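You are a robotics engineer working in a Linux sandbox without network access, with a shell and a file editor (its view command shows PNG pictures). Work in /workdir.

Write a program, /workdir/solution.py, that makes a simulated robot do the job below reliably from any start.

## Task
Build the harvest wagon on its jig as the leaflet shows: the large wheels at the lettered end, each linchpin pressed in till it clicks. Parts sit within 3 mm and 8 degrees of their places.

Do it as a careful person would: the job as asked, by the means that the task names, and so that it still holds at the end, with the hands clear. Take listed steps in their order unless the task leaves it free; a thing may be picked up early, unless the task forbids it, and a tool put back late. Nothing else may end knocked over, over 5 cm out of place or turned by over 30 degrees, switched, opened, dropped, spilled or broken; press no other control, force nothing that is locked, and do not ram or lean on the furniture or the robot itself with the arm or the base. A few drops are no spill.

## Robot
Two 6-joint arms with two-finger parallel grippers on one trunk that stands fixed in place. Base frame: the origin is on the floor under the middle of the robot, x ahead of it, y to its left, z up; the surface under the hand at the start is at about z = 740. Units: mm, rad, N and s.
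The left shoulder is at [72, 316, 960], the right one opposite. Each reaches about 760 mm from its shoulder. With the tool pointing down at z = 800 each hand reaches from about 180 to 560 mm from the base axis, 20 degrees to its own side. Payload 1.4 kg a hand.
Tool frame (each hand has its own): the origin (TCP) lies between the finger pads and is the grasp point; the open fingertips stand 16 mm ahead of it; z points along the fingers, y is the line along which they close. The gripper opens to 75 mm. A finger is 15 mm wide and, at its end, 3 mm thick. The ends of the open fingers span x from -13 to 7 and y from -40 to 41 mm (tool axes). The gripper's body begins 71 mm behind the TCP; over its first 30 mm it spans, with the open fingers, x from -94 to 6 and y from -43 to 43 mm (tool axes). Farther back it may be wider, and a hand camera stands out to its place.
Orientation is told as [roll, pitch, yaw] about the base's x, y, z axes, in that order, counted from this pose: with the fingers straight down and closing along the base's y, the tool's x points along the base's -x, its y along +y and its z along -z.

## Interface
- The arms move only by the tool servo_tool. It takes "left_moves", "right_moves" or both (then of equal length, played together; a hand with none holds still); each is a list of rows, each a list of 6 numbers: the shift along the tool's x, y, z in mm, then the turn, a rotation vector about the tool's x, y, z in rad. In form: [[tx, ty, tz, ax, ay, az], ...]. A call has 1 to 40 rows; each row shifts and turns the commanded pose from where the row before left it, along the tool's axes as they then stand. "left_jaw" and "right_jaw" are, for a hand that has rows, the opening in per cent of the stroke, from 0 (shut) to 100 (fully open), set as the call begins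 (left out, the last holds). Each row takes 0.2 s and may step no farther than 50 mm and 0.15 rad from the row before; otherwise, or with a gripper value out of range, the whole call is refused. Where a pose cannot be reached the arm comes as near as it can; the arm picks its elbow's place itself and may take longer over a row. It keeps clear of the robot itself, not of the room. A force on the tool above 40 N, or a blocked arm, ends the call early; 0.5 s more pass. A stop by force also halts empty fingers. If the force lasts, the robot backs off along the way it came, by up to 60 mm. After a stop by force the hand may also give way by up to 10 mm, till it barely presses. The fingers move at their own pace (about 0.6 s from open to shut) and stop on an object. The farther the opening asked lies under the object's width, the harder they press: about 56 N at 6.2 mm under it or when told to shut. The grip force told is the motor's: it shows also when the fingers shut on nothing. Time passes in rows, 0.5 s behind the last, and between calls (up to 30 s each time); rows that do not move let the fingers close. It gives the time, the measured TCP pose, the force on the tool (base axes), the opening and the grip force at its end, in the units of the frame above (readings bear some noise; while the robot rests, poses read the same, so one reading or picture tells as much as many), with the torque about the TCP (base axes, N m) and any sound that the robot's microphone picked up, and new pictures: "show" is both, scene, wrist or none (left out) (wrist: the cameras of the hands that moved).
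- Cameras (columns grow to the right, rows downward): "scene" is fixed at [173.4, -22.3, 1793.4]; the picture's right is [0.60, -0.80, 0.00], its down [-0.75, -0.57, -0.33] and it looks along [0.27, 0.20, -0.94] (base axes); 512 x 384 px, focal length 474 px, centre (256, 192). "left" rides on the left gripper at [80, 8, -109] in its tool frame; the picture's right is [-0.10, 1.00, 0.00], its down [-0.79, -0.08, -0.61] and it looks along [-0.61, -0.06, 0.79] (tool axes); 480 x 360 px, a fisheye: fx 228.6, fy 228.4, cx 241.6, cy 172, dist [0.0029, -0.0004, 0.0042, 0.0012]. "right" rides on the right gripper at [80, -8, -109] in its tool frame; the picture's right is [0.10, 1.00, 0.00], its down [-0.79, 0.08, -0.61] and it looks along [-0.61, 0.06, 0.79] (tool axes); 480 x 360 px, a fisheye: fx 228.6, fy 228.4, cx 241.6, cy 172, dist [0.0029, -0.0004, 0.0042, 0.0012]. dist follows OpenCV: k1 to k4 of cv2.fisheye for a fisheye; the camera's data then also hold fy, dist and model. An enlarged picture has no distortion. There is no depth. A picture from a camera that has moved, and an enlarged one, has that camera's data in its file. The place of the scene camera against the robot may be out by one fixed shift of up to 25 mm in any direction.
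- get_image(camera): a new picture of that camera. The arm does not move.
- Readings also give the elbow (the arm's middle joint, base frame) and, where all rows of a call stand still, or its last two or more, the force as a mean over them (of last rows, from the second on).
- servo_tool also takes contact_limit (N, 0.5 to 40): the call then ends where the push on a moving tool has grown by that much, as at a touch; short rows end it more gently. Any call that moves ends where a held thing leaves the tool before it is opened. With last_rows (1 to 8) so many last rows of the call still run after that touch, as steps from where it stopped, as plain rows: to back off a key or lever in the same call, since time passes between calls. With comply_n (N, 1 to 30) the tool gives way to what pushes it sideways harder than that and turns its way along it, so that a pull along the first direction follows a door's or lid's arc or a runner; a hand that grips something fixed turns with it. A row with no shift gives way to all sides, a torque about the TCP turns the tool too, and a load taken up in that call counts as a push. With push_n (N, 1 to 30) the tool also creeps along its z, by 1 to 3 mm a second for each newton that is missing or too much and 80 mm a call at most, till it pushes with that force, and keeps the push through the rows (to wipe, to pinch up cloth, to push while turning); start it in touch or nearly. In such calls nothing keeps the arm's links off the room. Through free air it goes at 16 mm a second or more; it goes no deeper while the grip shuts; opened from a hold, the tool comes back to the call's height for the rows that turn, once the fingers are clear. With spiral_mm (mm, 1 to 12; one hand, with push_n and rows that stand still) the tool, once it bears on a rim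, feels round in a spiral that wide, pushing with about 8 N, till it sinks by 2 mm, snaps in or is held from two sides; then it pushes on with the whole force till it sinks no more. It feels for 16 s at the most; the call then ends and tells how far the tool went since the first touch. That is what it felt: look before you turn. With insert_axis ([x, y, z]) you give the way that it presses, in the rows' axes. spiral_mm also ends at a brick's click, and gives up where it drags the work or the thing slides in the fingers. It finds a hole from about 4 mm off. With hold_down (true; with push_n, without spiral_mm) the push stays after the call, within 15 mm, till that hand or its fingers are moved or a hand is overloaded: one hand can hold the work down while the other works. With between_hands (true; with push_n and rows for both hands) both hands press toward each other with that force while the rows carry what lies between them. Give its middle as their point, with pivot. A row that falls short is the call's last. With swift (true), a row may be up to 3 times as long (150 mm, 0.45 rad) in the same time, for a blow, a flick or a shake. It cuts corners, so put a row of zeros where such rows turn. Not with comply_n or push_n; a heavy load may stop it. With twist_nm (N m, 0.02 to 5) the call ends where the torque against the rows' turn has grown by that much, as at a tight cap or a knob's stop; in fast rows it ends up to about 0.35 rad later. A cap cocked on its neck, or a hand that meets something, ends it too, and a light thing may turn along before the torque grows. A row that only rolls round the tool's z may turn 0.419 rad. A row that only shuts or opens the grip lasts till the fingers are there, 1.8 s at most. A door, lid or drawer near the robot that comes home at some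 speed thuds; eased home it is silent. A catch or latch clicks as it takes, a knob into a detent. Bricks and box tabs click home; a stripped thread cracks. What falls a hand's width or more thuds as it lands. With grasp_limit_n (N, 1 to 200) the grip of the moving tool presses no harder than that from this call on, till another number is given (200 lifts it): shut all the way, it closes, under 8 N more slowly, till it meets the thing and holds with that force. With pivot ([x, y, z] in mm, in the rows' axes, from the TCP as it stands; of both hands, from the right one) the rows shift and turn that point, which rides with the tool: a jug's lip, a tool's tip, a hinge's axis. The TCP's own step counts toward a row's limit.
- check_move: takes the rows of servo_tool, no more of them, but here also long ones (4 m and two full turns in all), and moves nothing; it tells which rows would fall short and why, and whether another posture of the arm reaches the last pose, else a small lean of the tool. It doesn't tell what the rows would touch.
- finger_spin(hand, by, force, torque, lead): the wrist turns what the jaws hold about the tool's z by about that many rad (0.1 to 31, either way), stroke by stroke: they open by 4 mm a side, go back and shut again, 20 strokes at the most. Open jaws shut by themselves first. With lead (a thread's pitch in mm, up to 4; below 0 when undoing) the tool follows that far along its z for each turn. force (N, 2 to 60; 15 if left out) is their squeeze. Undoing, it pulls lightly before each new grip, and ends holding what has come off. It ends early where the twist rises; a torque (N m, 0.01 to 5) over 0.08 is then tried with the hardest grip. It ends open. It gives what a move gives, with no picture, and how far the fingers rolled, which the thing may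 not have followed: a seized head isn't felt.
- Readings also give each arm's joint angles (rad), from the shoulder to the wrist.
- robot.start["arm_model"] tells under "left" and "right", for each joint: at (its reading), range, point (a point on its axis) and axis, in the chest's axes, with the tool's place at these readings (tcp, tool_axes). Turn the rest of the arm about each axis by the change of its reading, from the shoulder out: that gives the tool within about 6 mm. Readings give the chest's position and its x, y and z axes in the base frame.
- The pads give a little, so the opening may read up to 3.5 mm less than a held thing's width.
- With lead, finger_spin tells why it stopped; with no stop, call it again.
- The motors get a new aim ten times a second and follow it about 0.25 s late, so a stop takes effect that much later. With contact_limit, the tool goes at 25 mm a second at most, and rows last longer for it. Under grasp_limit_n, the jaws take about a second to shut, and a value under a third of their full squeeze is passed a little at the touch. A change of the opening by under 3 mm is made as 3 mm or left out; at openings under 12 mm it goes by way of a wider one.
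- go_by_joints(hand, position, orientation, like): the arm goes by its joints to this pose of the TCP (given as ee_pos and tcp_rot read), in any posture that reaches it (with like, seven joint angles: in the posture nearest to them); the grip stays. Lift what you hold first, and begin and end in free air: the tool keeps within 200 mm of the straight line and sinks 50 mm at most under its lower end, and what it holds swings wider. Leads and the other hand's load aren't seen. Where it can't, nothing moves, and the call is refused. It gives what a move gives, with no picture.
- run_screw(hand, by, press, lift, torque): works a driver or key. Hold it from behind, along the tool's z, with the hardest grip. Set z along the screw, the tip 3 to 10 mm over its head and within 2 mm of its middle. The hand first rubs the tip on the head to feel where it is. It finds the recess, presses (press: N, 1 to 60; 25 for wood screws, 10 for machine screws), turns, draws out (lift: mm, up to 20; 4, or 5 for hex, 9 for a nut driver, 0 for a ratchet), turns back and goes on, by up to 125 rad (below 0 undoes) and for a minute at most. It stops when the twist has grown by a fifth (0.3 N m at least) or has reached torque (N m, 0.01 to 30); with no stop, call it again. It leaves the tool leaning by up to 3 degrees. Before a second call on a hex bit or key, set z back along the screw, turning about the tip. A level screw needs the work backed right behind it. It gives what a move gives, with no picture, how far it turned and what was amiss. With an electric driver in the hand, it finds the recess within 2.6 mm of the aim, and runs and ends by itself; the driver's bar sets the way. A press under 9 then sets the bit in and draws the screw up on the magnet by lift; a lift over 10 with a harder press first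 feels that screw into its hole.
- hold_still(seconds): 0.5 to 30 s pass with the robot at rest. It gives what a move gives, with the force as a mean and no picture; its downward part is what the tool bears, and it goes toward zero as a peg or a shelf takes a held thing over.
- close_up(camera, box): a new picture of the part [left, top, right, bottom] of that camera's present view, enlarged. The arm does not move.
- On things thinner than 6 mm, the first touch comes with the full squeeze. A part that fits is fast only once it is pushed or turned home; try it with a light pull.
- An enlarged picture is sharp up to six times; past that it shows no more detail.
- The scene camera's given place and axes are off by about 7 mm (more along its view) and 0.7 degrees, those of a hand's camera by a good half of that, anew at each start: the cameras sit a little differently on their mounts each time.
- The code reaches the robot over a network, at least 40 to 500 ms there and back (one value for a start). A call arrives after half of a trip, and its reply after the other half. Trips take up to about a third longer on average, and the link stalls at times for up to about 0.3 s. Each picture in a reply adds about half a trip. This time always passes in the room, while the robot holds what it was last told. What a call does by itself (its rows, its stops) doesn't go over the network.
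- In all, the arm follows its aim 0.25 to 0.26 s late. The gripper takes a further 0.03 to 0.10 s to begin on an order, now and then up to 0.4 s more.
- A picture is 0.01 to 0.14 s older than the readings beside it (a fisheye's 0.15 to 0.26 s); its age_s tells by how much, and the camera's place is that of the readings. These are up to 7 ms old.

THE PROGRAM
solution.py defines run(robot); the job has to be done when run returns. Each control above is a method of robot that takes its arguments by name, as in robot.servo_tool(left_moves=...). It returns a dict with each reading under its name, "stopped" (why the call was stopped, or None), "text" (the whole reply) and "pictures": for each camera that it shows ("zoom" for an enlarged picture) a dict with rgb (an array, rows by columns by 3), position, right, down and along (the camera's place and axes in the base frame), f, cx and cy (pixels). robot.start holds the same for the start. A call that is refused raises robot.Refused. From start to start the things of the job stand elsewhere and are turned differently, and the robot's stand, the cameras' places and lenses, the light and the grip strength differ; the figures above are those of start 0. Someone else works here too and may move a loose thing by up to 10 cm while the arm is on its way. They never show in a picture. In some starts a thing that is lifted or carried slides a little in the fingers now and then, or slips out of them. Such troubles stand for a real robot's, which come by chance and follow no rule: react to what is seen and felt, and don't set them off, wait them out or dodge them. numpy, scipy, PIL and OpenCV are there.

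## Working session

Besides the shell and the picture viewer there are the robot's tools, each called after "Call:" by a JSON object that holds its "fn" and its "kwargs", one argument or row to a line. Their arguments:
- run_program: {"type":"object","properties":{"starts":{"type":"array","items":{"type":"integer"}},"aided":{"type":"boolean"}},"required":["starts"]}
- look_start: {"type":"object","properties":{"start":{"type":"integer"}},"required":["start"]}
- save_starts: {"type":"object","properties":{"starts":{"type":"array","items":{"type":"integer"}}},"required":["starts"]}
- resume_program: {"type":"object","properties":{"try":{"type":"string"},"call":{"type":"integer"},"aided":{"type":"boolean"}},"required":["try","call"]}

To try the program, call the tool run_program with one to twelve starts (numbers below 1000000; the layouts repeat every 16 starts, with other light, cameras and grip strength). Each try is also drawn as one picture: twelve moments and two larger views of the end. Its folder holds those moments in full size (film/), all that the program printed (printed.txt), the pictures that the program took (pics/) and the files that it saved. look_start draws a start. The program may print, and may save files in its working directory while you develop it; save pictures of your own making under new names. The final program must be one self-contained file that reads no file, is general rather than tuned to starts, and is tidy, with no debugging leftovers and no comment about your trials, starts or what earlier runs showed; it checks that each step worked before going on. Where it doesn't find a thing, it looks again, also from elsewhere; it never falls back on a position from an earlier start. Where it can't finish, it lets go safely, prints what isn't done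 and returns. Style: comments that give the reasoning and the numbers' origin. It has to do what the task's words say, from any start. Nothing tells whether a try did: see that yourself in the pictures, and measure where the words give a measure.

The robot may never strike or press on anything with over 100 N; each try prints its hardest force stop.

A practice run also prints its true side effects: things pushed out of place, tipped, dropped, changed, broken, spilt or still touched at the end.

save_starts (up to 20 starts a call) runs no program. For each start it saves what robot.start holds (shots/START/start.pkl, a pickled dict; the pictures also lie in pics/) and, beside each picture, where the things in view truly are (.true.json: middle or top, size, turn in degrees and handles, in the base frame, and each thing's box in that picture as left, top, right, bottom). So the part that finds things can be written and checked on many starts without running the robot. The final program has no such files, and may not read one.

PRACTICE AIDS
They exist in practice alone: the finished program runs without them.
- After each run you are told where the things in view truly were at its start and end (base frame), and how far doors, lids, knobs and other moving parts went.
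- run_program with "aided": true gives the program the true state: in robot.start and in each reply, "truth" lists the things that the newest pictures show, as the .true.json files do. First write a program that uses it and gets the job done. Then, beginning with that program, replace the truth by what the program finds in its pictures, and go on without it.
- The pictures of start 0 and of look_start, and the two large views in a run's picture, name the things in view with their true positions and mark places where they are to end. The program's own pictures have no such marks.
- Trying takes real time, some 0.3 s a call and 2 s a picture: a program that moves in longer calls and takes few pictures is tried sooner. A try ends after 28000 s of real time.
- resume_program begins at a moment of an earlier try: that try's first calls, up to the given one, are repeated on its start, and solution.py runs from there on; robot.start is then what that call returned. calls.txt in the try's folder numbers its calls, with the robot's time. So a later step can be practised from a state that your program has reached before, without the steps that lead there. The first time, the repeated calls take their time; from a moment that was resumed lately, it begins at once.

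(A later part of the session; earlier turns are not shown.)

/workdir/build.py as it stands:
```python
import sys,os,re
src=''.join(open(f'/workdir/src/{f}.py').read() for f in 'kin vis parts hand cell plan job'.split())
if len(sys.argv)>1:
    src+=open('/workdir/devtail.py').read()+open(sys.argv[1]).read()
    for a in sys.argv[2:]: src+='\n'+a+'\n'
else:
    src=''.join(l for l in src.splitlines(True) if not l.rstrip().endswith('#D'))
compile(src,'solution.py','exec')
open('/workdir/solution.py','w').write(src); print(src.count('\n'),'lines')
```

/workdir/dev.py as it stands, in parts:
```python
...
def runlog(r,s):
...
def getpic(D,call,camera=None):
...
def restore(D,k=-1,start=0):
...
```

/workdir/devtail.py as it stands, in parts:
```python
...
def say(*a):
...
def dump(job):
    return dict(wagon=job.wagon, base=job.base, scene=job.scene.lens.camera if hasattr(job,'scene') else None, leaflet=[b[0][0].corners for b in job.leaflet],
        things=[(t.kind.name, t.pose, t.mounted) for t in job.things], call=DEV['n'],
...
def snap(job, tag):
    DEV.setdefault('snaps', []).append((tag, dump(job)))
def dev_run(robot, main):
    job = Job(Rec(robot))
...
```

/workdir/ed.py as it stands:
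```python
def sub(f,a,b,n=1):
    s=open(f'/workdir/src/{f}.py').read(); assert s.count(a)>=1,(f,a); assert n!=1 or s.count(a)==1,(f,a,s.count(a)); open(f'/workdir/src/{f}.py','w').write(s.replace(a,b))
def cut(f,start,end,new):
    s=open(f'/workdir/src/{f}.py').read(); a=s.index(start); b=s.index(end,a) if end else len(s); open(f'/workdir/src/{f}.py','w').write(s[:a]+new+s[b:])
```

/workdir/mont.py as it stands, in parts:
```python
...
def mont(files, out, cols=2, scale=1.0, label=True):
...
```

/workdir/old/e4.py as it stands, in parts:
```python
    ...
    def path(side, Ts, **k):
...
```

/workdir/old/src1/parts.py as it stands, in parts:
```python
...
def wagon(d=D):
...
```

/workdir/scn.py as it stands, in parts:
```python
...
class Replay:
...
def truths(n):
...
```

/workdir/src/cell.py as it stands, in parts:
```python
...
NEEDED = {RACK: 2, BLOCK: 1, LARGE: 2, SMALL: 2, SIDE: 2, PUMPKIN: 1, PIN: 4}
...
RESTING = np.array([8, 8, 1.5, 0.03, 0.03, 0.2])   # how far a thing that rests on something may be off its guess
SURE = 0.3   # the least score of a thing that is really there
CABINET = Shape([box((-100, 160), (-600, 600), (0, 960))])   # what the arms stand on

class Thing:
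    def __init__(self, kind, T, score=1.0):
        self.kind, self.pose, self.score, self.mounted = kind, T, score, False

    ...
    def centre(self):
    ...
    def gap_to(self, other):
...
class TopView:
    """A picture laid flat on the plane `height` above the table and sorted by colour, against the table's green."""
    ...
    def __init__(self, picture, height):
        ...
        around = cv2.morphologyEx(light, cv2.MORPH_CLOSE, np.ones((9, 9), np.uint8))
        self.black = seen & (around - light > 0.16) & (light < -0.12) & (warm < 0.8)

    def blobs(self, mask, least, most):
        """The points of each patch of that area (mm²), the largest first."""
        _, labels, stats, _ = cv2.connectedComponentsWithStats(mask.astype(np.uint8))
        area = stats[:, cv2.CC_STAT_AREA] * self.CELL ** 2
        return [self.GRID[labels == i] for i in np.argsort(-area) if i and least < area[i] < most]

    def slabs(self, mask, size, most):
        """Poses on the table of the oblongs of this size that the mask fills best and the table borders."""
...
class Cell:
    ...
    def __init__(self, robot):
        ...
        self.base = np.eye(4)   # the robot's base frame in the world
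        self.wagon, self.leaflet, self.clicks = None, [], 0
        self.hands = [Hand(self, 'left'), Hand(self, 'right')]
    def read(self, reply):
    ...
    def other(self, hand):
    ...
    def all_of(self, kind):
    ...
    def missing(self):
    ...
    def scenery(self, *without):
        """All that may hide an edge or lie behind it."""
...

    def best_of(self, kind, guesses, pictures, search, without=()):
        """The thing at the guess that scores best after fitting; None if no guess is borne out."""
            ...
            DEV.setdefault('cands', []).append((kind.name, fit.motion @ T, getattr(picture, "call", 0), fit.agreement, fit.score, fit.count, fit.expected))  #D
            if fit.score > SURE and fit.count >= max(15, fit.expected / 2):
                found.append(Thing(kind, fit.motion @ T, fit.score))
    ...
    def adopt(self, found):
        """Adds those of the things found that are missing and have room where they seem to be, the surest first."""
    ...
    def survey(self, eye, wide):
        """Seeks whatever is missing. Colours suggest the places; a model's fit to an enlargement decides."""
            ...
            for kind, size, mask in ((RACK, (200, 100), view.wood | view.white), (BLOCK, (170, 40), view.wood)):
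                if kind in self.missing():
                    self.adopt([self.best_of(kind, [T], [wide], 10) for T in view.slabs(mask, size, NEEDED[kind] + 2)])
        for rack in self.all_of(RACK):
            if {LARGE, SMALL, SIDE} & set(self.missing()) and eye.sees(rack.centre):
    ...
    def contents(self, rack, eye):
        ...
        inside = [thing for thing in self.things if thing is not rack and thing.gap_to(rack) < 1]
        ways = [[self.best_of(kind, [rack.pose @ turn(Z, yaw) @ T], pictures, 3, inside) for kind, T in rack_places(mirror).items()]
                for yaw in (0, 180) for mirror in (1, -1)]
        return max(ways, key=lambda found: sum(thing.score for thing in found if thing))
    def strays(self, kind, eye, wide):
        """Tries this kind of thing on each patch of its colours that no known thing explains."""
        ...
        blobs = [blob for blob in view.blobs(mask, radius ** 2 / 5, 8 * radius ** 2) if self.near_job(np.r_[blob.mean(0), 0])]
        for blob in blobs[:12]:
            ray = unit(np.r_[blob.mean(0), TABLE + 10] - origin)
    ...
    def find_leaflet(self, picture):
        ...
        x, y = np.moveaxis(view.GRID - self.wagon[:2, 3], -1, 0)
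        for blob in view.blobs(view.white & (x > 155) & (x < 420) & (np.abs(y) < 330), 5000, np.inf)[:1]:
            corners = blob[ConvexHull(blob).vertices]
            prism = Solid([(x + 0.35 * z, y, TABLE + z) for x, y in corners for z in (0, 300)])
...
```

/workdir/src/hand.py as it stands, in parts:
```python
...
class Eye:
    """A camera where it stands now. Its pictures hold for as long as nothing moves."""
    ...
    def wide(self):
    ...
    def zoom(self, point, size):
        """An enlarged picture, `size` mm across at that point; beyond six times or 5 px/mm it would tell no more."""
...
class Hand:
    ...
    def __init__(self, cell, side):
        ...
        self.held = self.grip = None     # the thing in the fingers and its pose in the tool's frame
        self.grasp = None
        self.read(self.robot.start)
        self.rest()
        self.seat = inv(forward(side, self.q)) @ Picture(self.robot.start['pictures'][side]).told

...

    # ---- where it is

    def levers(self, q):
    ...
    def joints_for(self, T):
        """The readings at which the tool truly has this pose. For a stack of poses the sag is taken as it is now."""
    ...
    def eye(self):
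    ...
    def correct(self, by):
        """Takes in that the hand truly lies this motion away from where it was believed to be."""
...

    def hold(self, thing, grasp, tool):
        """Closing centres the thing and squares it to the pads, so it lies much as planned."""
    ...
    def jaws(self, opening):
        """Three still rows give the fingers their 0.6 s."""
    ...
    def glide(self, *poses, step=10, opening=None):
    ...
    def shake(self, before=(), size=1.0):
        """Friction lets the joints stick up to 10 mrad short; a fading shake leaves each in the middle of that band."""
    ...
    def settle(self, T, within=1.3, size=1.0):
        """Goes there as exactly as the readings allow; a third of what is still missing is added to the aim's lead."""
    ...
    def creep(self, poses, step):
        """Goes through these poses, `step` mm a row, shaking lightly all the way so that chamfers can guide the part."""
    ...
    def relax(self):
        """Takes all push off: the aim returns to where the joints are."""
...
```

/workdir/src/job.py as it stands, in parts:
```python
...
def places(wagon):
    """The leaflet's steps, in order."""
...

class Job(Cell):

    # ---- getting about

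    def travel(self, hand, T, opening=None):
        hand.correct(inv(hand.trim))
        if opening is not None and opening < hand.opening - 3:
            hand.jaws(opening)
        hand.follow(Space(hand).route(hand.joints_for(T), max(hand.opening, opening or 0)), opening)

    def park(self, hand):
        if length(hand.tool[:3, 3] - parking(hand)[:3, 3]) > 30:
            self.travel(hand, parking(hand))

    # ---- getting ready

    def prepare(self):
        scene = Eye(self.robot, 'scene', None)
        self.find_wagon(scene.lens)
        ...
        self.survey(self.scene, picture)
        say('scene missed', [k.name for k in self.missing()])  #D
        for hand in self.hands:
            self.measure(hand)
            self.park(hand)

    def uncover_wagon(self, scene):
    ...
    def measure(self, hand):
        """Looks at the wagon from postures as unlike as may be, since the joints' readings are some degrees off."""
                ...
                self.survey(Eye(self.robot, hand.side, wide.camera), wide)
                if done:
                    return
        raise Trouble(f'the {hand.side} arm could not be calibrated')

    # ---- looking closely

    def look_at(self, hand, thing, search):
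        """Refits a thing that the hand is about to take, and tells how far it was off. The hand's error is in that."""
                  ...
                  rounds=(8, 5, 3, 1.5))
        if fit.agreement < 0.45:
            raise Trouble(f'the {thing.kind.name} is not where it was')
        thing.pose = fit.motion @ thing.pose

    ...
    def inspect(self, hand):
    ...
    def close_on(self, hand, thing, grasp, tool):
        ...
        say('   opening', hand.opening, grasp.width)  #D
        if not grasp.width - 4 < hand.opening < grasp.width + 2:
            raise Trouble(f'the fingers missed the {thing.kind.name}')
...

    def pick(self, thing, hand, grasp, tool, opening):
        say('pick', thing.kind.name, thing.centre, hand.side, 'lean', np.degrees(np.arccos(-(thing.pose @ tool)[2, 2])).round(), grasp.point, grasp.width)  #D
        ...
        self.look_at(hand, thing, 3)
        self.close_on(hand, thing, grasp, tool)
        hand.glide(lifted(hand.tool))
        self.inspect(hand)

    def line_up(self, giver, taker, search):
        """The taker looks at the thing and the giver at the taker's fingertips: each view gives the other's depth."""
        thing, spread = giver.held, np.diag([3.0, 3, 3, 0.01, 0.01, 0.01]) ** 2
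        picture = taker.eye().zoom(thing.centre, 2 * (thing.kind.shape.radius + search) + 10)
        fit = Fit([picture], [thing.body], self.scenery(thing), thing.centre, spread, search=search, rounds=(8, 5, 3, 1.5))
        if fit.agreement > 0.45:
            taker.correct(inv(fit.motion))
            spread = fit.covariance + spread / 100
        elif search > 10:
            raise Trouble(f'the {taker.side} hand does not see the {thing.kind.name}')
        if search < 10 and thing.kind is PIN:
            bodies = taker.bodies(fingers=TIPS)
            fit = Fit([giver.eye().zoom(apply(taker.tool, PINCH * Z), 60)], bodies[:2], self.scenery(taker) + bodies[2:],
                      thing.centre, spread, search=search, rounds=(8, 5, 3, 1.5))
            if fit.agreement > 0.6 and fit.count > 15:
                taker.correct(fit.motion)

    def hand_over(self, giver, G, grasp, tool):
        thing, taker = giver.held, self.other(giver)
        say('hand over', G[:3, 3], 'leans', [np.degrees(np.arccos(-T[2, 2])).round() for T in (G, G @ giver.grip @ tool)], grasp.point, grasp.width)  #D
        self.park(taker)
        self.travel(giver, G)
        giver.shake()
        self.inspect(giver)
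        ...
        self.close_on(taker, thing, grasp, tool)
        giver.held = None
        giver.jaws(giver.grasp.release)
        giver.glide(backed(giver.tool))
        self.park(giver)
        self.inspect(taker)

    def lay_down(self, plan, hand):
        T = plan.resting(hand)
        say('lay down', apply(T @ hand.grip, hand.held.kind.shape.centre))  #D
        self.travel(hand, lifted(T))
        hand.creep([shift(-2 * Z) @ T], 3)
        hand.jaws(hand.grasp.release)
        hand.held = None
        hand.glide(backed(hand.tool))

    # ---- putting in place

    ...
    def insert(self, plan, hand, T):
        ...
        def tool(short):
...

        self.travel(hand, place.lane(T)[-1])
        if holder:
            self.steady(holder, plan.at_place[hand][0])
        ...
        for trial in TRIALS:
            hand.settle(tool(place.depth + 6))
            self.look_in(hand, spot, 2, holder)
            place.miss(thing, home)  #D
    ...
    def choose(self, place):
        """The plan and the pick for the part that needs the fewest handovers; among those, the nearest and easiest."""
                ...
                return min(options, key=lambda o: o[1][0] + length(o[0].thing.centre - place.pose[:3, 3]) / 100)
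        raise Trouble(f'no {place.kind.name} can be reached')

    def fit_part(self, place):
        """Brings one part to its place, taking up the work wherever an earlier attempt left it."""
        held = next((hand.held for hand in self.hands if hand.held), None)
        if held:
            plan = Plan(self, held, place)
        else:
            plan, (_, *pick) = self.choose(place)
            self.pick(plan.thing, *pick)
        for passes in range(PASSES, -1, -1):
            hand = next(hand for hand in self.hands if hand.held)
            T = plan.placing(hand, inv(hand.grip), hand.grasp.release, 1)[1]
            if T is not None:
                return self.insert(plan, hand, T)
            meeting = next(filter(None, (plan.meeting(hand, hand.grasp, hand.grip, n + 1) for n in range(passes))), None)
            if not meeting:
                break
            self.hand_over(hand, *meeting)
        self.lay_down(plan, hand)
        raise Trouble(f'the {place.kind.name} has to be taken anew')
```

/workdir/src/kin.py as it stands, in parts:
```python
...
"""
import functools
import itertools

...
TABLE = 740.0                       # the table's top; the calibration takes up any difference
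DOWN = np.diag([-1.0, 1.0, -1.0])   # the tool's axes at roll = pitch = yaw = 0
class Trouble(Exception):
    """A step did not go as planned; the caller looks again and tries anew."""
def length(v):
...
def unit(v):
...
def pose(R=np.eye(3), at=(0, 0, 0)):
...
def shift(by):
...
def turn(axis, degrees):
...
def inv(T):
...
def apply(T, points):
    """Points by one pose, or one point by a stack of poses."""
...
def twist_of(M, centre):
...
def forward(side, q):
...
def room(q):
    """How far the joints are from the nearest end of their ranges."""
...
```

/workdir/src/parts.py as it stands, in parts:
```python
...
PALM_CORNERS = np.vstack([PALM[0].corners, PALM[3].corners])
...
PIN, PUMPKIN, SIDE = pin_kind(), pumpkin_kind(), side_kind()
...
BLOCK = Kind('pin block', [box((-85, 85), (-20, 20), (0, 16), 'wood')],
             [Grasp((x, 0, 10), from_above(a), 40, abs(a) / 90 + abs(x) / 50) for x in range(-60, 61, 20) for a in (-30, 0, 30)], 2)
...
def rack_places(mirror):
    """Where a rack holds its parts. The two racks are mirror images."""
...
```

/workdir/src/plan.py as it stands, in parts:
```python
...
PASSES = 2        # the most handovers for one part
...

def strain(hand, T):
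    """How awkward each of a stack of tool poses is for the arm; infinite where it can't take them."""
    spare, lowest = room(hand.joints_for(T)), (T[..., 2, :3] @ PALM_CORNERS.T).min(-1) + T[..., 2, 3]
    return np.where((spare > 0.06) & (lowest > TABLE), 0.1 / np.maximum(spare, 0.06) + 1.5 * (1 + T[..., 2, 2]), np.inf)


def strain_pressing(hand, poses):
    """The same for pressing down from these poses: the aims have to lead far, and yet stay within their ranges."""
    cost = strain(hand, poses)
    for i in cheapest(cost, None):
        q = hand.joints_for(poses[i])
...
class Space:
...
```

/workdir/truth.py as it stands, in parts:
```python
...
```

View /workdir/v/a.png

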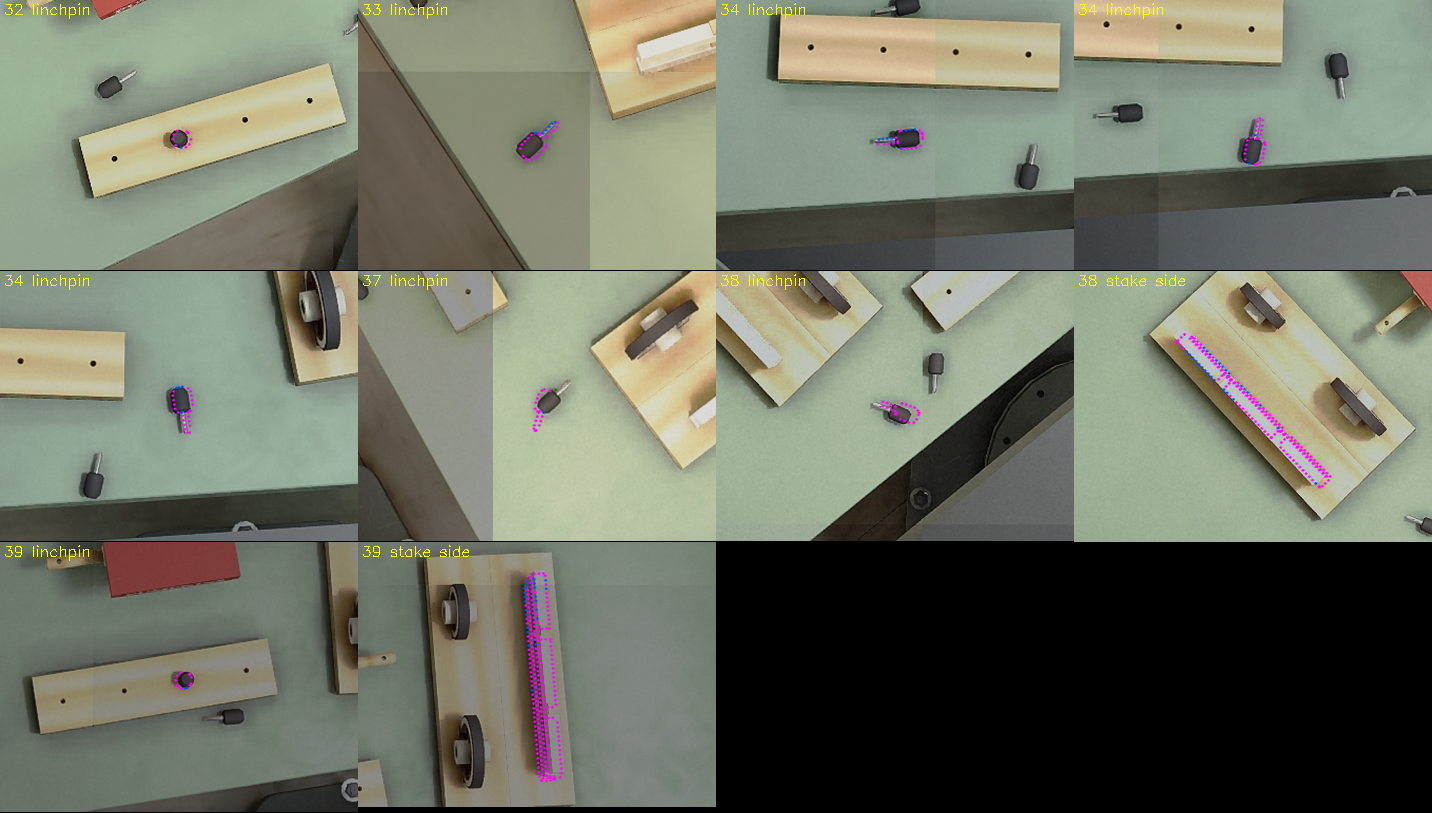

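```bash
cd /workdir; export OMP_NUM_THREADS=1; cat > t26.py <<'E'
from scn import *
K={q.name:q for q in NEEDED}
for n in (32,33,34,38,39):
    D=runlog(31,n); W=D['snaps'][0][1]['wagon'][:3,3]; T=truths(n); best={}
    for k,P,call,ag,s,cnt,ex in D['cands']:
        if k in('linchpin','stake side'):
            p=apply(P,K[k].shape.centre)-W; d=min(length(p-q) for k2,q in T if k2==k)
            key=(k[:2],call,bool(d<6.5))
            if s>best.get(key,(0.25,))[0]: best[key]=(round(float(s),2),round(float(ag),2),cnt,ex,p.round().astype(int).tolist())
    print(n,best)
R=Replay(31,34); c=restore(R.D,'prep',34); c.robot=R; c.scene=Eye(R,'scene',c.scene.lens.camera); w=c.scene.wide()
v=TopView(w,10); im=w.sample(w.project(np.insert(v.GRID,2,750,2).reshape(-1,3)).reshape(v.GRID.shape)).astype(np.uint8)[:,:,::-1].copy(); im2=im.copy(); im2[v.black]=(255,0,255); im2[v.white]=(255,255,0)
cv2.imwrite('v/a.png',cv2.resize(np.vstack([im[:230,130:480],im2[:230,130:480]]),None,fx=2,fy=2))
E
python3 t26.py
```

```text
32 {('st', 5, True): (0.43, 0.74, 213, 429, [66, 272, 29]), ('st', 6, True): (0.4, 0.56, 189, 393, [-16, -199, 30]), ('st', 8, True): (0.51, 0.62, 127, 347, [68, 273, 26]), ('st', 8, False): (0.38, 0.58, 188, 444, [62, 269, 42]), ('st', 9, True): (0.57, 0.76, 152, 251, [-15, -199, 26]), ('st', 9, False): (0.38, 0.52, 175, 387, [-19, -197, 43]), ('li', 11, False): (0.31, 0.78, 21, 27, [34, -122, 6]), ('li', 15, False): (0.33, 0.88, 14, 16, [-74, -118, 6]), ('li', 16, True): (0.7, 0.87, 56, 68, [-129, 56, 5]), ('li', 16, False): (0.56, 0.72, 46, 73, [-130, 69, 5]), ('li', 17, True): (0.72, 0.89, 54, 64, [-43, 131, 5]), ('li', 17, False): (0.56, 0.68, 41, 69, [-37, 142, 6]), ('li', 18, False): (0.55, 0.67, 39, 66, [-158, -120, 5]), ('li', 18, True): (0.71, 0.88, 57, 68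, [-161, -107, 5]), ('li', 19, False): (0.68, 1.0, 6, 6, [89, 207, 21]), ('li', 20, False): (0.28, 0.7, 14, 20, [-75, -126, 5])}
33 {('st', 5, True): (0.6, 0.85, 201, 408, [-45, -210, 30]), ('st', 6, True): (0.47, 0.89, 260, 395, [74, 248, 29]), ('st', 9, True): (0.66, 0.77, 115, 311, [-44, -209, 27]), ('st', 9, False): (0.58, 0.81, 186, 401, [-49, -212, 43]), ('li', 11, True): (0.76, 0.89, 50, 60, [-77, 114, 6]), ('li', 11, False): (0.61, 0.72, 40, 65, [-88, 108, 5]), ('li', 12, True): (0.81, 0.97, 62, 65, [-224, 12, 6]), ('li', 12, False): (0.59, 0.69, 36, 61, [-222, 0, 5]), ('li', 13, False): (0.61, 0.72, 37, 60, [-205, -76, 5]), ('li', 13, True): (0.72, 0.85, 50, 63, [-197, -66, 6]), ('li', 14, False): (0.51, 0.6, 34, 66, [-204, -187, 5]), ('li', 14, True): (0.7, 0.84, 52, 67, [-191, -186, 5]), ('li', 18, True): (0.7, 0.83, 50, 65, [-197, -66, 5])}
34 {('st', 5, True): (0.62, 0.94, 114, 128, [68, 258, 30]), ('st', 5, False): (0.29, 0.45, 107, 244, [85, 200, 29]), ('st', 6, True): (0.48, 0.72, 286, 404, [-67, -203, 30]), ('li', 15, True): (0.68, 0.86, 51, 62, [-118, 70, 5]), ('li', 15, False): (0.33, 0.42, 24, 65, [-114, 58, 5]), ('li', 17, False): (0.32, 0.68, 19, 28, [-144, 143, 5]), ('li', 18, False): (0.3, 0.74, 17, 23, [-161, -133, 5]), ('li', 19, False): (0.52, 0.67, 37, 63, [-233, 0, 5]), ('li', 19, True): (0.69, 0.89, 57, 67, [-220, -4, 6])}
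38 {('st', 7, True): (0.51, 0.77, 159, 326, [-46, 200, 30]), ('st', 8, True): (0.45, 0.67, 228, 415, [-48, -222, 30]), ('st', 10, True): (0.48, 0.61, 78, 238, [-46, 200, 27]), ('st', 10, False): (0.46, 0.72, 142, 305, [-47, 199, 43]), ('st', 11, False): (0.38, 0.53, 146, 281, [-239, -111, 27]), ('li', 12, False): (0.31, 0.7, 14, 20, [-40, -143, 5]), ('li', 13, False): (0.26, 0.41, 31, 72, [-241, 63, 5]), ('li', 18, False): (0.41, 0.69, 12, 17, [21, 151, 22]), ('li', 19, False): (0.57, 0.69, 38, 63, [-196, -138, 6]), ('li', 19, True): (0.67, 0.87, 51, 62, [-186, -130, 5]), ('li', 20, True): (0.72, 0.92, 58, 66, [-215, -61, 5]), ('li', 20, False): (0.58, 0.71, 45, 72, [-206, -70, 5]), ('li', 22, True): (0.71, 0.94, 66, 71, [-199, 111, 5]), ('li', 22, False): (0.57, 0.73, 43, 68, [-189, 101, 5]), ('li', 23, False): (0.57, 0.7, 43, 70, [-211, 145, 5]), ('li', 23, True): (0.73, 0.93, 63, 69, [-200, 152, 5])}
39 {('st', 8, True): (0.49, 0.84, 258, 415, [-27, 243, 30]), ('st', 9, True): (0.28, 0.58, 201, 412, [-91, -200, 29]), ('st', 11, False): (0.37, 0.54, 141, 328, [-91, -204, 27]), ('li', 12, False): (0.34, 0.83, 15, 18, [-49, -122, 5]), ('li', 15, False): (0.7, 1.0, 8, 8, [-11, 176, 21]), ('li', 16, True): (0.64, 0.83, 54, 69, [-186, -24, 5]), ('li', 16, False): (0.53, 0.69, 41, 68, [-187, -37, 6]), ('li', 20, True): (0.72, 0.9, 62, 71, [-176, 155, 5]), ('li', 20, False): (0.56, 0.71, 41, 67, [-176, 142, 5]), ('li', 22, True): (0.66, 0.87, 58, 70, [-228, 162, 5]), ('li', 22, False): (0.56, 0.73, 46, 72, [-216, 167, 5])}
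```

View /workdir/v/a.png

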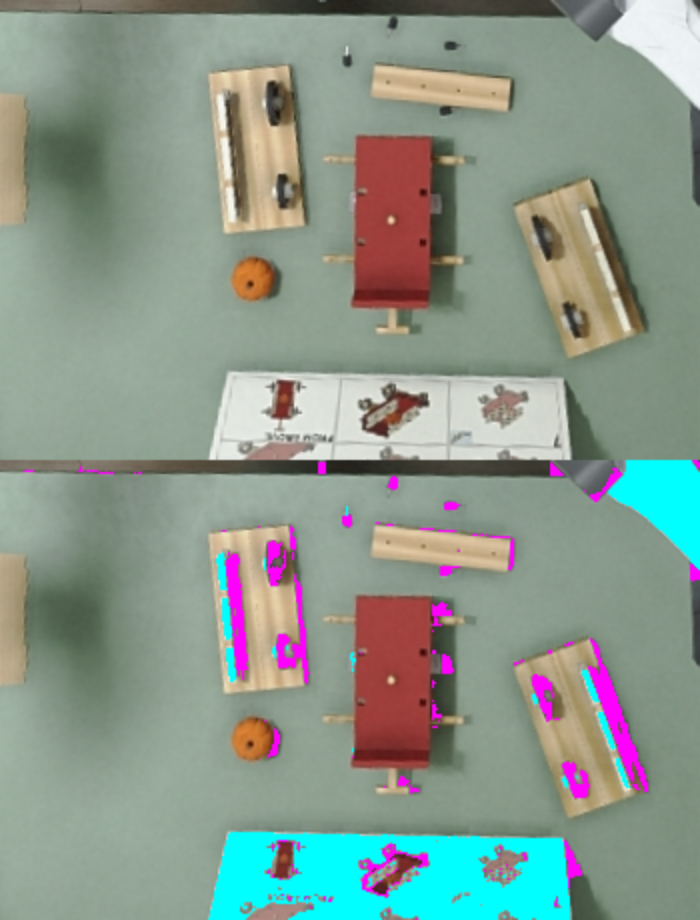

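```bash
cd /workdir; export OMP_NUM_THREADS=1; cat > /tmp/e2.py <<'E'
import sys; sys.path.insert(0,'/workdir')
from ed import *
sub('cell',"SURE = 0.3   # the least score of a thing that is really there\n","""# Real things score 0.55 to 0.85 and shadows up to 0.35. Seen edge on against its pale rack, a stake side may score 0.4.
SURE, SURE_IN_RACK = 0.48, 0.35
""")
sub('cell',"def best_of(self, kind, guesses, pictures, search, without=()):","def best_of(self, kind, guesses, pictures, search, without=(), least=SURE):")
sub('cell',"if fit.score > SURE and fit.count >= max(15, fit.expected / 2):","if fit.score > least and fit.count >= max(15, fit.expected / 3):")
sub('cell',"""        ways = [[self.best_of(kind, [rack.pose @ turn(Z, yaw) @ T], pictures, 3, inside) for kind, T in rack_places(mirror).items()]
                for yaw in (0, 180) for mirror in (1, -1)]""","""        ways = [[self.best_of(kind, [rack.pose @ turn(Z, yaw) @ T], pictures, 3, inside, SURE_IN_RACK)
                 for kind, T in rack_places(mirror).items()] for yaw in (0, 180) for mirror in (1, -1)]""")
cut('cell',"    def blobs(","    def slabs",'''    def blobs(self, mask, least, most):
        """The points of each patch of that area (mm²), those that stand out most from the table first."""
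        _, labels, stats, _ = cv2.connectedComponentsWithStats(mask.astype(np.uint8))
        patches = [labels == i for i, cells in enumerate(stats[:, cv2.CC_STAT_AREA]) if i and least < cells * self.CELL ** 2 < most]
        return [self.GRID[patch] for patch in sorted(patches, key=lambda patch: -self.contrast[patch].max())]

''')
sub('cell',"        self.black = seen & (around - light > 0.16) & (light < -0.12) & (warm < 0.8)\n","        self.black = seen & (around - light > 0.16) & (light < -0.12) & (warm < 0.8)\n        self.contrast = np.abs(light)\n")
sub('cell',"""        for blob in view.blobs(view.white & (x > 155) & (x < 420) & (np.abs(y) < 330), 5000, np.inf)[:1]:
""","""        blob = max(view.blobs(view.white & (x > 155) & (x < 420) & (np.abs(y) < 330), 5000, np.inf), key=len, default=None)
        if blob is not None:
""")
sub('cell',"""            if kind in self.missing():
                self.adopt(list(self.strays(kind, eye, wide)))
""","""            for thing in self.strays(kind, eye, wide) if kind in self.missing() else ():
                self.adopt([thing])
                if kind not in self.missing():
                    break
""")
sub('cell',"for blob in blobs[:12]:","for blob in blobs[:14]:")
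E
python3 /tmp/e2.py; python3 scn.py 31:3{2,3,4,5} > v/o1.txt 2>&1 & python3 scn.py 31:3{6,7,8,9} >v/o2.txt 2>&1; wait; cat v/o1.txt v/o2.txt | sed 's/![5-7]\[[^]]*\]//g; s/false.*\]//'
```

```text
32 ra0.76 ra0.76 pi0.82 la0.70 sm0.69 st0.43 sm0.71 la0.63 st0.37 pu0.67 li0.66 li0.66 li0.65 li0.63 MISS []   3s
33 ra0.73 ra0.67 pi0.83 la0.69 sm0.68 st0.54 sm0.73 la0.66 st0.43 pu0.71 li0.68 li0.66 li0.70 li0.64 MISS []   3s
34 ra0.86 ra0.78 pi0.83 la0.64 st0.63 sm0.59 la0.70 sm0.67 st0.38 pu0.64 li0.66 li0.64 li0.60 li0.66 MISS []   4s
35 ra0.80 ra0.64 pi0.82 sm0.58 st0.53 la0.48 la0.78 sm0.72 st0.47 pu0.65 li0.67 li0.58 li0.64 li0.62 MISS []   3s
36 ra0.76 ra0.57 pi0.85 sm0.61 st0.58 la0.58 la0.77 sm0.72 st0.52 pu0.63 li0.61 li0.71 li0.65 li0.63 MISS []   3s
37 ra0.80 ra0.71 pi0.78 st0.74 sm0.53 la0.52 sm0.67 la0.66 st0.40 pu0.68 li0.69 li0.64 li0.67 li0.66!14[-143. -156.    5.] MISS []   3s
38 ra0.88 ra0.61 pi0.73 st0.43 sm0.42 la0.41 la0.68 sm0.61 st0.45 pu0.62 li0.69 li0.67 li0.72 li0.74 MISS []   4s
39 ra0.77 ra0.76 pi0.78 la0.61 sm0.56 st0.46 sm0.63 la0.60 pu0.63 li0.64 li0.65 li0.50 li0.67 MISS ['stake side']   7s
```

```bash
cd /workdir; export OMP_NUM_THREADS=1; cat > /tmp/e3.py <<'E'
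import sys; sys.path.insert(0,'/workdir')
from ed import *
# ---- hand
sub('hand',"        self.grasp = None\n","""        self.grasp = None
        self.haven = None                # a free pose to which it can go straight back from where it works
        self.failed = []                 # the havens from which a step went wrong
""")
sub('hand',"    # ---- where it is\n",'''    def renew_command(self):
        """Gives the present aim as an absolute pose, since after a shortfall the commanded one is known roughly only."""
        T = forward(self.side, self.aim)
        at, angles = T[:3, 3].round(1), Rotation.from_matrix(T[:3, :3] @ DOWN).as_euler('xyz').round(3)
        with contextlib.suppress(self.robot.Refused):
            self.cell.read(self.robot.go_by_joints(hand=self.side, position=at.tolist(), orientation=angles.tolist(),
                                                   like=np.insert(self.aim, 2, 0).tolist()))
            self.command = pose(Rotation.from_euler('xyz', angles).as_matrix() @ DOWN, at)

    # ---- where it is
''')
sub('hand',"    def hold(self, thing",'''    def feels(self, grasp):
        """Whether the opening is that of this grasp; the pads give by up to 3.5 mm."""
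        return max(grasp.width - 4, 0.5) < self.opening < grasp.width + 2

    def hold(self, thing''')
sub('kin',"import functools\n","import contextlib\nimport functools\n")
sub('cell',"self.wagon, self.leaflet, self.clicks = None, [], 0","self.wagon, self.scene, self.leaflet, self.clicks = None, None, [], 0")
# ---- plan
cut('plan',"def strain(hand","def strain_pressing",'''def strain(hand, T):
    """How awkward each of a stack of tool poses is for the arm; infinite where it can't take them."""
    spare, lowest = room(hand.joints_for(T)), (T[..., 2, :3] @ PALM_CORNERS.T).min(-1) + T[..., 2, 3]
    cost = 0.1 / np.maximum(spare, 0.06) + 1.5 * (1 + T[..., 2, 2])
    for P in hand.failed:   # a pose within 80 mm and 18 degrees of one that did not work is the second choice
        cost += (np.linalg.norm(T[..., :3, 3] - P[:3, 3], axis=-1) < 80) & ((T[..., :3, :3] * P[:3, :3]).sum((-1, -2)) > 2.9)
    return np.where((spare > 0.06) & (lowest > TABLE), cost, np.inf)


''')
# ---- job
sub('job',"""

class Job(Cell):
""","""ATTEMPTS = 7   # for each step


class Job(Cell):

    def __init__(self, robot):
        super().__init__(robot)
        self.steps, self.slides = [], 0
""")
sub('job',"""        hand.correct(inv(hand.trim))
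        if opening is not None and""","""        hand.correct(inv(hand.trim))
        hand.haven = None
        if opening is not None and""")
sub('job',"max(hand.opening, opening or 0)), opening)\n","max(hand.opening, opening or 0)), opening)\n        hand.haven = T\n")
sub('job',"            self.travel(hand, parking(hand))\n","            self.travel(hand, parking(hand))\n        hand.haven = None\n")
sub('job',"    def prepare(self):\n","    def look_round(self):\n")
sub('job',"""        say('scene missed', [k.name for k in self.missing()])  #D
        for hand in self.hands:
            self.measure(hand)
            self.park(hand)
""","""        say('scene missed', [k.name for k in self.missing()])  #D
""")
sub('job',"""                if done:
                    return
""","""                if done:
                    return self.park(hand)
""")
sub('job',"    # ---- looking closely\n",'''    def search(self, kinds):
        """Seeks missing things of these kinds with the scene camera, then with a hand's from spot after spot."""
        if set(kinds) & set(self.missing()):
            self.survey(self.scene, self.scene.wide())
        for x, y in itertools.product((-150, 0, 150), (140, -140, 280, -320)):
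            spot = apply(self.wagon, (x, y, 0))
            hand = self.hands[int(spot[1] < 0)]
            T = next(viewpoints(hand, spot, (260, 320), 29), None) if set(kinds) & set(self.missing()) else None
            if T is not None:
                say('search', x, y, [k.name for k in self.missing()])  #D
                self.park(self.other(hand))
                self.travel(hand, T, None if hand.held else 75)
                self.survey(hand.eye(), hand.eye().wide())
        for hand in self.hands:
            if not hand.held:
                self.park(hand)

    # ---- looking closely
''')
sub('job',"""        if fit.agreement < 0.45:
            raise Trouble(f'the {thing.kind.name} is not where it was')""","""        if fit.agreement < 0.45:
            self.things.remove(thing)
            raise Trouble(f'the {thing.kind.name} is not where it was')""")
sub('job',"if not grasp.width - 4 < hand.opening < grasp.width + 2:","if not hand.feels(grasp):")
sub('job',"    def pick(self, thing, hand, grasp, tool, opening):","    def take(self, thing, hand, grasp, tool, opening):")
sub('job',"""        self.close_on(hand, thing, grasp, tool)
        hand.glide(lifted(hand.tool))
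        self.inspect(hand)
""",'''        self.close_on(hand, thing, grasp, tool)
        hand.haven = lifted(hand.tool)

    def let_go(self, hand):
        hand.jaws(hand.grasp.release)
        hand.held, hand.haven = None, backed(hand.tool)
        hand.glide(hand.haven)

    def make_room(self):
        """A pin that lies against the block leaves no room for a finger, so the block is drawn 20 mm away from it.
        Twice that is still within the 5 cm by which things may end out of place."""
        for block, pin in itertools.product(self.all_of(BLOCK), self.all_of(PIN)):
            if pin.gap_to(block) < 12 and pin.centre[2] < TABLE + 12 and self.slides < 2:
                at = apply(inv(block.pose), pin.centre)[:2]
                away = shift(20 * block.pose[:3, :2] @ unit(np.clip(at, (-85, -20), (85, 20)) - at))
                pick = Plan(self, block, Place(np.eye(4), 'block', BLOCK, away @ block.pose, -Z, 0)).picking(0, block.pose)
                if pick:
                    self.take(block, *pick[1:])
                    hand, self.slides = pick[1], self.slides + 1
                    try:
                        hand.creep([away @ hand.tool], 2)
                    finally:
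                        self.let_go(hand)
                    self.look_at(hand, block, 20)
                    return True
        return False
''')
sub('job',"""        giver.held = None
        giver.jaws(giver.grasp.release)
        giver.glide(backed(giver.tool))
""","""        giver.held, taker.haven = None, None
        self.let_go(giver)
""")
sub('job',"""    def lay_down(self, plan, hand):
        T = plan.resting(hand)
""",'''    def lay_down(self, plan, hand):
        """It may roll or topple there, so it is forgotten and has to be found anew."""
        thing, T = hand.held, plan.resting(hand)
        self.park(self.other(hand))
''')
sub('job',"""        hand.jaws(hand.grasp.release)
        hand.held = None
        hand.glide(backed(hand.tool))

    # ---- putting""","""        self.things.remove(thing)
        self.let_go(hand)

    # ---- putting""")
sub('job',"""        self.travel(hand, place.lane(T)[-1])
""","""        self.travel(hand, place.lane(T)[-1])
""")
sub('job',"""            hand.settle(tool(place.depth + 6))
""","""            hand.haven = tool(place.depth + 6)
            hand.settle(hand.haven)
""")
sub('job',"""        hand.jaws(hand.grasp.release)
        hand.held, thing.mounted, place.thing = None, True, thing
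        hand.glide(backed(hand.tool))
        self.look_at(hand, thing, 3)
""","""        thing.mounted, place.thing = True, thing
        self.let_go(hand)
        self.look_at(hand, thing, 3)
""")
sub('job',"""        raise Trouble(f'no {place.kind.name} can be reached')""","""        if place.kind is PIN and self.make_room():
            return self.choose(place)
        raise Trouble(f'no {place.kind.name} can be found and reached')""")
cut('job',"    def fit_part(","        for passes in range(PASSES, -1, -1):",'''    def fit_part(self, place):
        """Brings one part to its place, taking up the work wherever an earlier attempt left it."""
        if place.thing in self.things:
            return
        hand = next((hand for hand in self.hands if hand.held), None)
        if hand:
            plan = Plan(self, hand.held, place)
            hand.held.setbacks += 1
            if hand.held.setbacks > 2:   # it may not lie in the fingers as it seems to
                self.lay_down(plan, hand)
                raise Trouble(f'the {place.kind.name} has to be taken anew')
        else:
            if place.kind in self.missing():
                self.search([place.kind])
            plan, (_, hand, *grip) = self.choose(place)
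            self.take(plan.thing, hand, *grip)
            hand.glide(hand.haven)
        self.inspect(hand)
''')
sub('cell',"self.kind, self.pose, self.score, self.mounted = kind, T, score, False","self.kind, self.pose, self.score = kind, T, score\n        self.mounted, self.setbacks = False, 0")
open('/workdir/src/job.py','a').write('''
    # ---- the whole job

    def recover(self):
        """After trouble: finds out what the hands still hold, looks for what is gone and takes the hands back."""
        for hand in self.hands:
            if hand.held and not hand.feels(hand.grasp):
                self.things.remove(hand.held)
                hand.held = None
        for hand in sorted(self.hands, key=lambda hand: not hand.held):   # the hand that holds the wagon goes last
            haven, hand.haven = hand.haven, None
            if haven is not None:
                hand.failed.append(haven)
                hand.relax()
                if not hand.held:
                    hand.jaws(max(hand.opening + 5, 12.5))
                hand.glide(haven, step=5)
        for hand in self.hands:
            if self.missing():
                self.survey(hand.eye(), hand.eye().wide())
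        for hand in sorted(self.hands, key=lambda hand: bool(hand.held)):
            self.park(hand)
            hand.renew_command()

    def persist(self, name, step, *arguments):
        for attempt in range(ATTEMPTS):
            try:
                if attempt and self.scene:
                    self.recover()
                return step(*arguments)
            except Trouble as trouble:
                print(f'{name}: {trouble}')
                say('TROUBLE', name, trouble)  #D
                snap(self, 'trouble')  #D
        raise Trouble(f'gave up on the {name}')

    def review(self):
        """Looks the wagon over from above, and forgets a part that is in plain view and yet not there."""
        for hand in self.hands:
            self.park(hand)
        picture = self.scene.zoom(apply(self.wagon, 50 * Z), 280)
        for thing in [thing for thing in self.things if thing.mounted]:
            fit = Fit([picture], [thing.body], self.scenery(thing), thing.centre, (1.5, 1.5, 1.5, 0.02, 0.02, 0.02), search=2)
            say('review', thing.kind.name, round(fit.agreement, 2), round(fit.score, 2), fit.count, fit.expected, twist_of(fit.motion, thing.centre)[:3])  #D
            if fit.expected > 20 and fit.agreement < 0.3:
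                self.things.remove(thing)

    def build(self):
        self.persist('first look', self.look_round)
        self.steps = places(self.wagon)
        for hand in self.hands:
            self.persist('calibration', self.measure, hand)
        self.persist('search', self.search, NEEDED)
        snap(self, 'prep')  #D
        for _ in range(2):   # the second round makes good what the review found amiss
            for place in self.undone():
                say('=====', place.name)  #D
                self.persist(place.name, self.fit_part, place)
                snap(self, self.steps.index(place))  #D
            self.persist('review', self.review)

    def undone(self):
        return [place for place in self.steps if place.thing not in self.things]

    def stand_down(self):
        """Lays down what is still held and takes the hands clear."""
        self.recover()
        for hand in self.hands:
            if hand.held:
                self.lay_down(Plan(self, hand.held, self.undone()[0]), hand)
                self.park(hand)


def run(robot):
    job = Job(robot)
    try:
        job.build()
    except Trouble as trouble:
        print(trouble)
        if job.scene:
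            with contextlib.suppress(Trouble):
                job.persist('way back', job.stand_down)
    undone = [place.name for place in job.undone()] if job.steps else ['everything']
    print('Not done: ' + ', '.join(undone) if undone else 'The wagon is built.')
''')
E
python3 /tmp/e3.py; sed -i "s/scene=job.scene.lens.camera if hasattr(job,'scene') else None/scene=job.scene and job.scene.lens.camera/; s/^def dev_run(robot, main):/_run = run\ndef dev_run(robot, main):/" devtail.py
cat > e_job.py <<'E'
STEPS=None
def main(job):
    global Job
    if STEPS is not None:
        und=job.undone; job.undone=lambda: [p for p in und() if job.steps.index(p) in STEPS]
    Job=lambda robot: job
    _run(job.robot)
def run(robot): dev_run(robot,main)
E
cat > e_cab.py <<'E'
def main(job):
    job.look_round(); job.steps=places(job.wagon)
    for hand in job.hands: job.measure(hand)
    snap(job,'prep')
    for hand in job.hands:
        s=1 if hand.side=='left' else -1
        for z in (900,):
            T=shift((300,s*130,z))@turn(Z,-s*135)@turn(Y,-30)@pose(DOWN)
            cands=[shift((x,s*y,z))@turn(Z,-s*a)@turn(Y,-b)@pose(DOWN) for a in (135,120,105) for b in (30,15) for x in (330,290) for y in (130,200)]
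            T=next(T for T in cands if Space(hand).allows([T],75,20))
            job.travel(hand,T,75); hand.shake(); say('view',hand.eye().wide().call)
        job.park(hand); hand.renew_command(); say('renewed',hand.q-hand.aim)
    if job.wagon[1,3]>100:
        say('room',job.make_room()); snap(job,'room')
def run(robot): dev_run(robot,main)
E
python3 build.py e_cab.py
```

```text
2000 lines
```

Call:
{"fn": "run_program", "kwargs": {
  "starts": [34,38]
}}

```text
start 34: the program ran to its end; ended at 176 s after 81 calls; force stops 0; side effects: none; picture: runs/032_start34/film.png
truly, at the start (base frame, mm): large wheel middle [462.0, 351.0, 775.0], turned -159.0 degrees; small wheel middle [565.0, 390.0, 769.0], turned 20.0 degrees; stake side middle [496.0, 428.0, 769.0], turned -70.0 degrees; large wheel middle [301.0, 22.0, 775.0], turned -174.0 degrees; small wheel middle [410.0, 33.0, 769.0], turned 6.0 degrees; stake side middle [365.0, -32.0, 769.0], turned -84.0 degrees; wagon pumpkin middle [521.0, -5.0, 766.0], turned -106.0 degrees; linchpin middle [312.0, 238.0, 745.0], turned 10.0 degrees; linchpin middle [231.0, 244.0, 745.0], turned 91.0 degrees; linchpin middle [210.0, 164.0, 745.0], turned -17.0 degrees; linchpin middle [245.0, 108.0, 745.0], turned -176.0 degrees; wheel rack middle [362.0, -2.0, 748.0], turned -84.0 degrees; linchpin block middle [283.0, 226.0, 748.0], turned -96.0 degrees; wagon bed middle [458.0, 170.0, 805.0], turned -90.0 degrees; wheel rack middle [506.0, 400.0, 748.0], turned -70.0 degrees; brown kit box inner wall middle [380.0, -318.0, 741.0], turned to 0.0 degrees (shut 90.0, open 0.0)
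truly, at the end (base frame, mm): large wheel middle [462.0, 351.0, 775.0], turned -159.0 degrees; small wheel middle [565.0, 390.0, 769.0], turned 20.0 degrees; stake side middle [496.0, 428.0, 769.0], turned -70.0 degrees; large wheel middle [301.0, 22.0, 775.0], turned -174.0 degrees; small wheel middle [410.0, 33.0, 769.0], turned 6.0 degrees; stake side middle [365.0, -32.0, 769.0], turned -84.0 degrees; wagon pumpkin middle [521.0, -5.0, 766.0], turned -106.0 degrees; linchpin middle [312.0, 238.0, 745.0], turned 10.0 degrees; linchpin middle [231.0, 244.0, 745.0], turned 91.0 degrees; linchpin middle [210.0, 164.0, 745.0], turned -17.0 degrees; linchpin middle [245.0, 108.0, 745.0], turned -176.0 degrees; linchpin block middle [266.0, 230.0, 748.0], turned -96.0 degrees; wagon bed middle [458.0, 170.0, 805.0], turned -90.0 degrees; wheel rack middle [362.0, -2.0, 748.0], turned -84.0 degrees; brown kit box right front ear middle [269.0, -371.0, 741.0], turned to -0.0 degrees (shut 90.0, open 0.0); brown kit box inner wall middle [380.0, -318.0, 741.0], turned to 0.0 degrees (shut 90.0, open 0.0)
truly, parts that move: brown kit box inner wall turns from 90 (shut) to 0 (open) degrees: 0 at the start, 0 to 0 on the way, 0 at the end; brown kit box right front ear turns from 90 (shut) to 0 (open) degrees: -0 at the start, -0 to -0 on the way, -0 at the end; brown kit box wall top turns from 90 (shut) to 0 (open) degrees: -0 at the start, -0 to -0 on the way, -0 at the end; brown kit box front wall turns from 90 (shut) to 0 (open) degrees: -0 at the start, -0 to -0 on the way, -0 at the end; brown kit box right side turns from 90 (shut) to 0 (open) degrees: 0 at the start, 0 to 0 on the way, 0 at the end

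start 38: the program ran to its end; ended at 113 s after 72 calls; force stops 0; side effects: none; picture: runs/032_start38/film.png
truly, at the start (base frame, mm): large wheel middle [331.0, 103.0, 775.0], turned -174.0 degrees; small wheel middle [441.0, 114.0, 769.0], turned 6.0 degrees; stake side middle [383.0, 169.0, 769.0], turned -84.0 degrees; large wheel middle [324.0, -194.0, 775.0], turned -178.0 degrees; small wheel middle [434.0, -190.0, 769.0], turned 2.0 degrees; stake side middle [384.0, -252.0, 769.0], turned -88.0 degrees; wagon pumpkin middle [591.0, -276.0, 766.0], turned -6.0 degrees; linchpin middle [230.0, 120.0, 745.0], turned 28.0 degrees; linchpin middle [231.0, 79.0, 745.0], turned 137.0 degrees; linchpin middle [216.0, -92.0, 745.0], turned 137.0 degrees; linchpin middle [246.0, -161.0, 745.0], turned 35.0 degrees; wheel rack middle [383.0, -222.0, 748.0], turned -88.0 degrees; linchpin block middle [270.0, -30.0, 748.0], turned -90.0 degrees; wagon bed middle [457.0, -30.0, 805.0], turned -90.0 degrees; wheel rack middle [386.0, 139.0, 748.0], turned -84.0 degrees; brown kit box inner wall middle [380.0, -518.0, 741.0], turned to 0.0 degrees (shut 90.0, open 0.0)
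truly, at the end (base frame, mm): large wheel middle [331.0, 103.0, 775.0], turned -174.0 degrees; small wheel middle [441.0, 114.0, 769.0], turned 6.0 degrees; stake side middle [383.0, 169.0, 769.0], turned -84.0 degrees; large wheel middle [324.0, -194.0, 775.0], turned -178.0 degrees; small wheel middle [434.0, -190.0, 769.0], turned 2.0 degrees; stake side middle [384.0, -252.0, 769.0], turned -88.0 degrees; wagon pumpkin middle [591.0, -276.0, 766.0], turned -6.0 degrees; linchpin middle [230.0, 120.0, 745.0], turned 28.0 degrees; linchpin middle [231.0, 79.0, 745.0], turned 137.0 degrees; linchpin middle [216.0, -92.0, 745.0], turned 137.0 degrees; linchpin middle [246.0, -161.0, 745.0], turned 35.0 degrees; brown kit box right front ear middle [269.0, -571.0, 741.0], turned to -0.0 degrees (shut 90.0, open 0.0); brown kit box inner wall middle [380.0, -518.0, 741.0], turned to 0.0 degrees (shut 90.0, open 0.0); brown kit box wall top middle [380.0, -545.0, 741.0], turned to -0.0 degrees (shut 90.0, open 0.0); brown kit box front wall middle [380.0, -573.0, 741.0], turned to -0.0 degrees (shut 90.0, open 0.0); wheel rack middle [386.0, 139.0, 748.0], turned -84.0 degrees
truly, parts that move: brown kit box inner wall turns from 90 (shut) to 0 (open) degrees: 0 at the start, 0 to 0 on the way, 0 at the end; brown kit box right front ear turns from 90 (shut) to 0 (open) degrees: -0 at the start, -0 to -0 on the way, -0 at the end; brown kit box wall top turns from 90 (shut) to 0 (open) degrees: -0 at the start, -0 to -0 on the way, -0 at the end; brown kit box front wall turns from 90 (shut) to 0 (open) degrees: -0 at the start, -0 to -0 on the way, -0 at the end
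```

```bash
cd /workdir; export OMP_NUM_THREADS=1; grep -h "view\|renewed\|TEXT\|room\|missed\|Error" runs/032_*/dev.txt | cut -c1-150
cat > t27.py <<'E'
from dev import *
import re
ims=[]
for s in (34,38):
    D=runlog(32,s); c=restore(D,'prep',s); calls=[int(m) for m in re.findall(r'\] view (\d+)',open(D['dir']+'/dev.txt').read())]
    for k in calls:
        p=getpic(D,k,D['cams'][k]); im=cv2.resize((255*(p.colour/255)**.6).astype(np.uint8)[:,:,::-1],None,fx=1.5,fy=1.5,interpolation=cv2.INTER_CUBIC).copy()
        for (x,z),col in (((160,960),(0,0,255)),((160,890),(0,255,0)),((160,740),(255,255,0)),((100,960),(255,0,255)),((100,890),(0,255,255))):
            for u,v in p.project(apply(c.base,[(x,y,z) for y in range(-500,501,20)])): cv2.circle(im,(int(u*1.5),int(v*1.5)),1,col,-1)
        ims.append(im)
mont(ims,'v/a.png',2,1)
E
python3 t27.py
```

```text
[17 6s] scene missed []
[62 125s] view 62
[64 132s] renewed [ 0.    0.    0.01 -0.01 -0.    0.  ]
[67 141s] view 67
[69 147s] renewed [ 0.  0. -0. -0. -0. -0.]
[81 176s] room True
[20 7s] scene missed []
[65 90s] view 65
[67 95s] renewed [ 0.    0.   -0.   -0.01 -0.   -0.01]
[70 105s] view 70
[72 112s] renewed [ 0.    0.01 -0.   -0.   -0.   -0.  ]
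```

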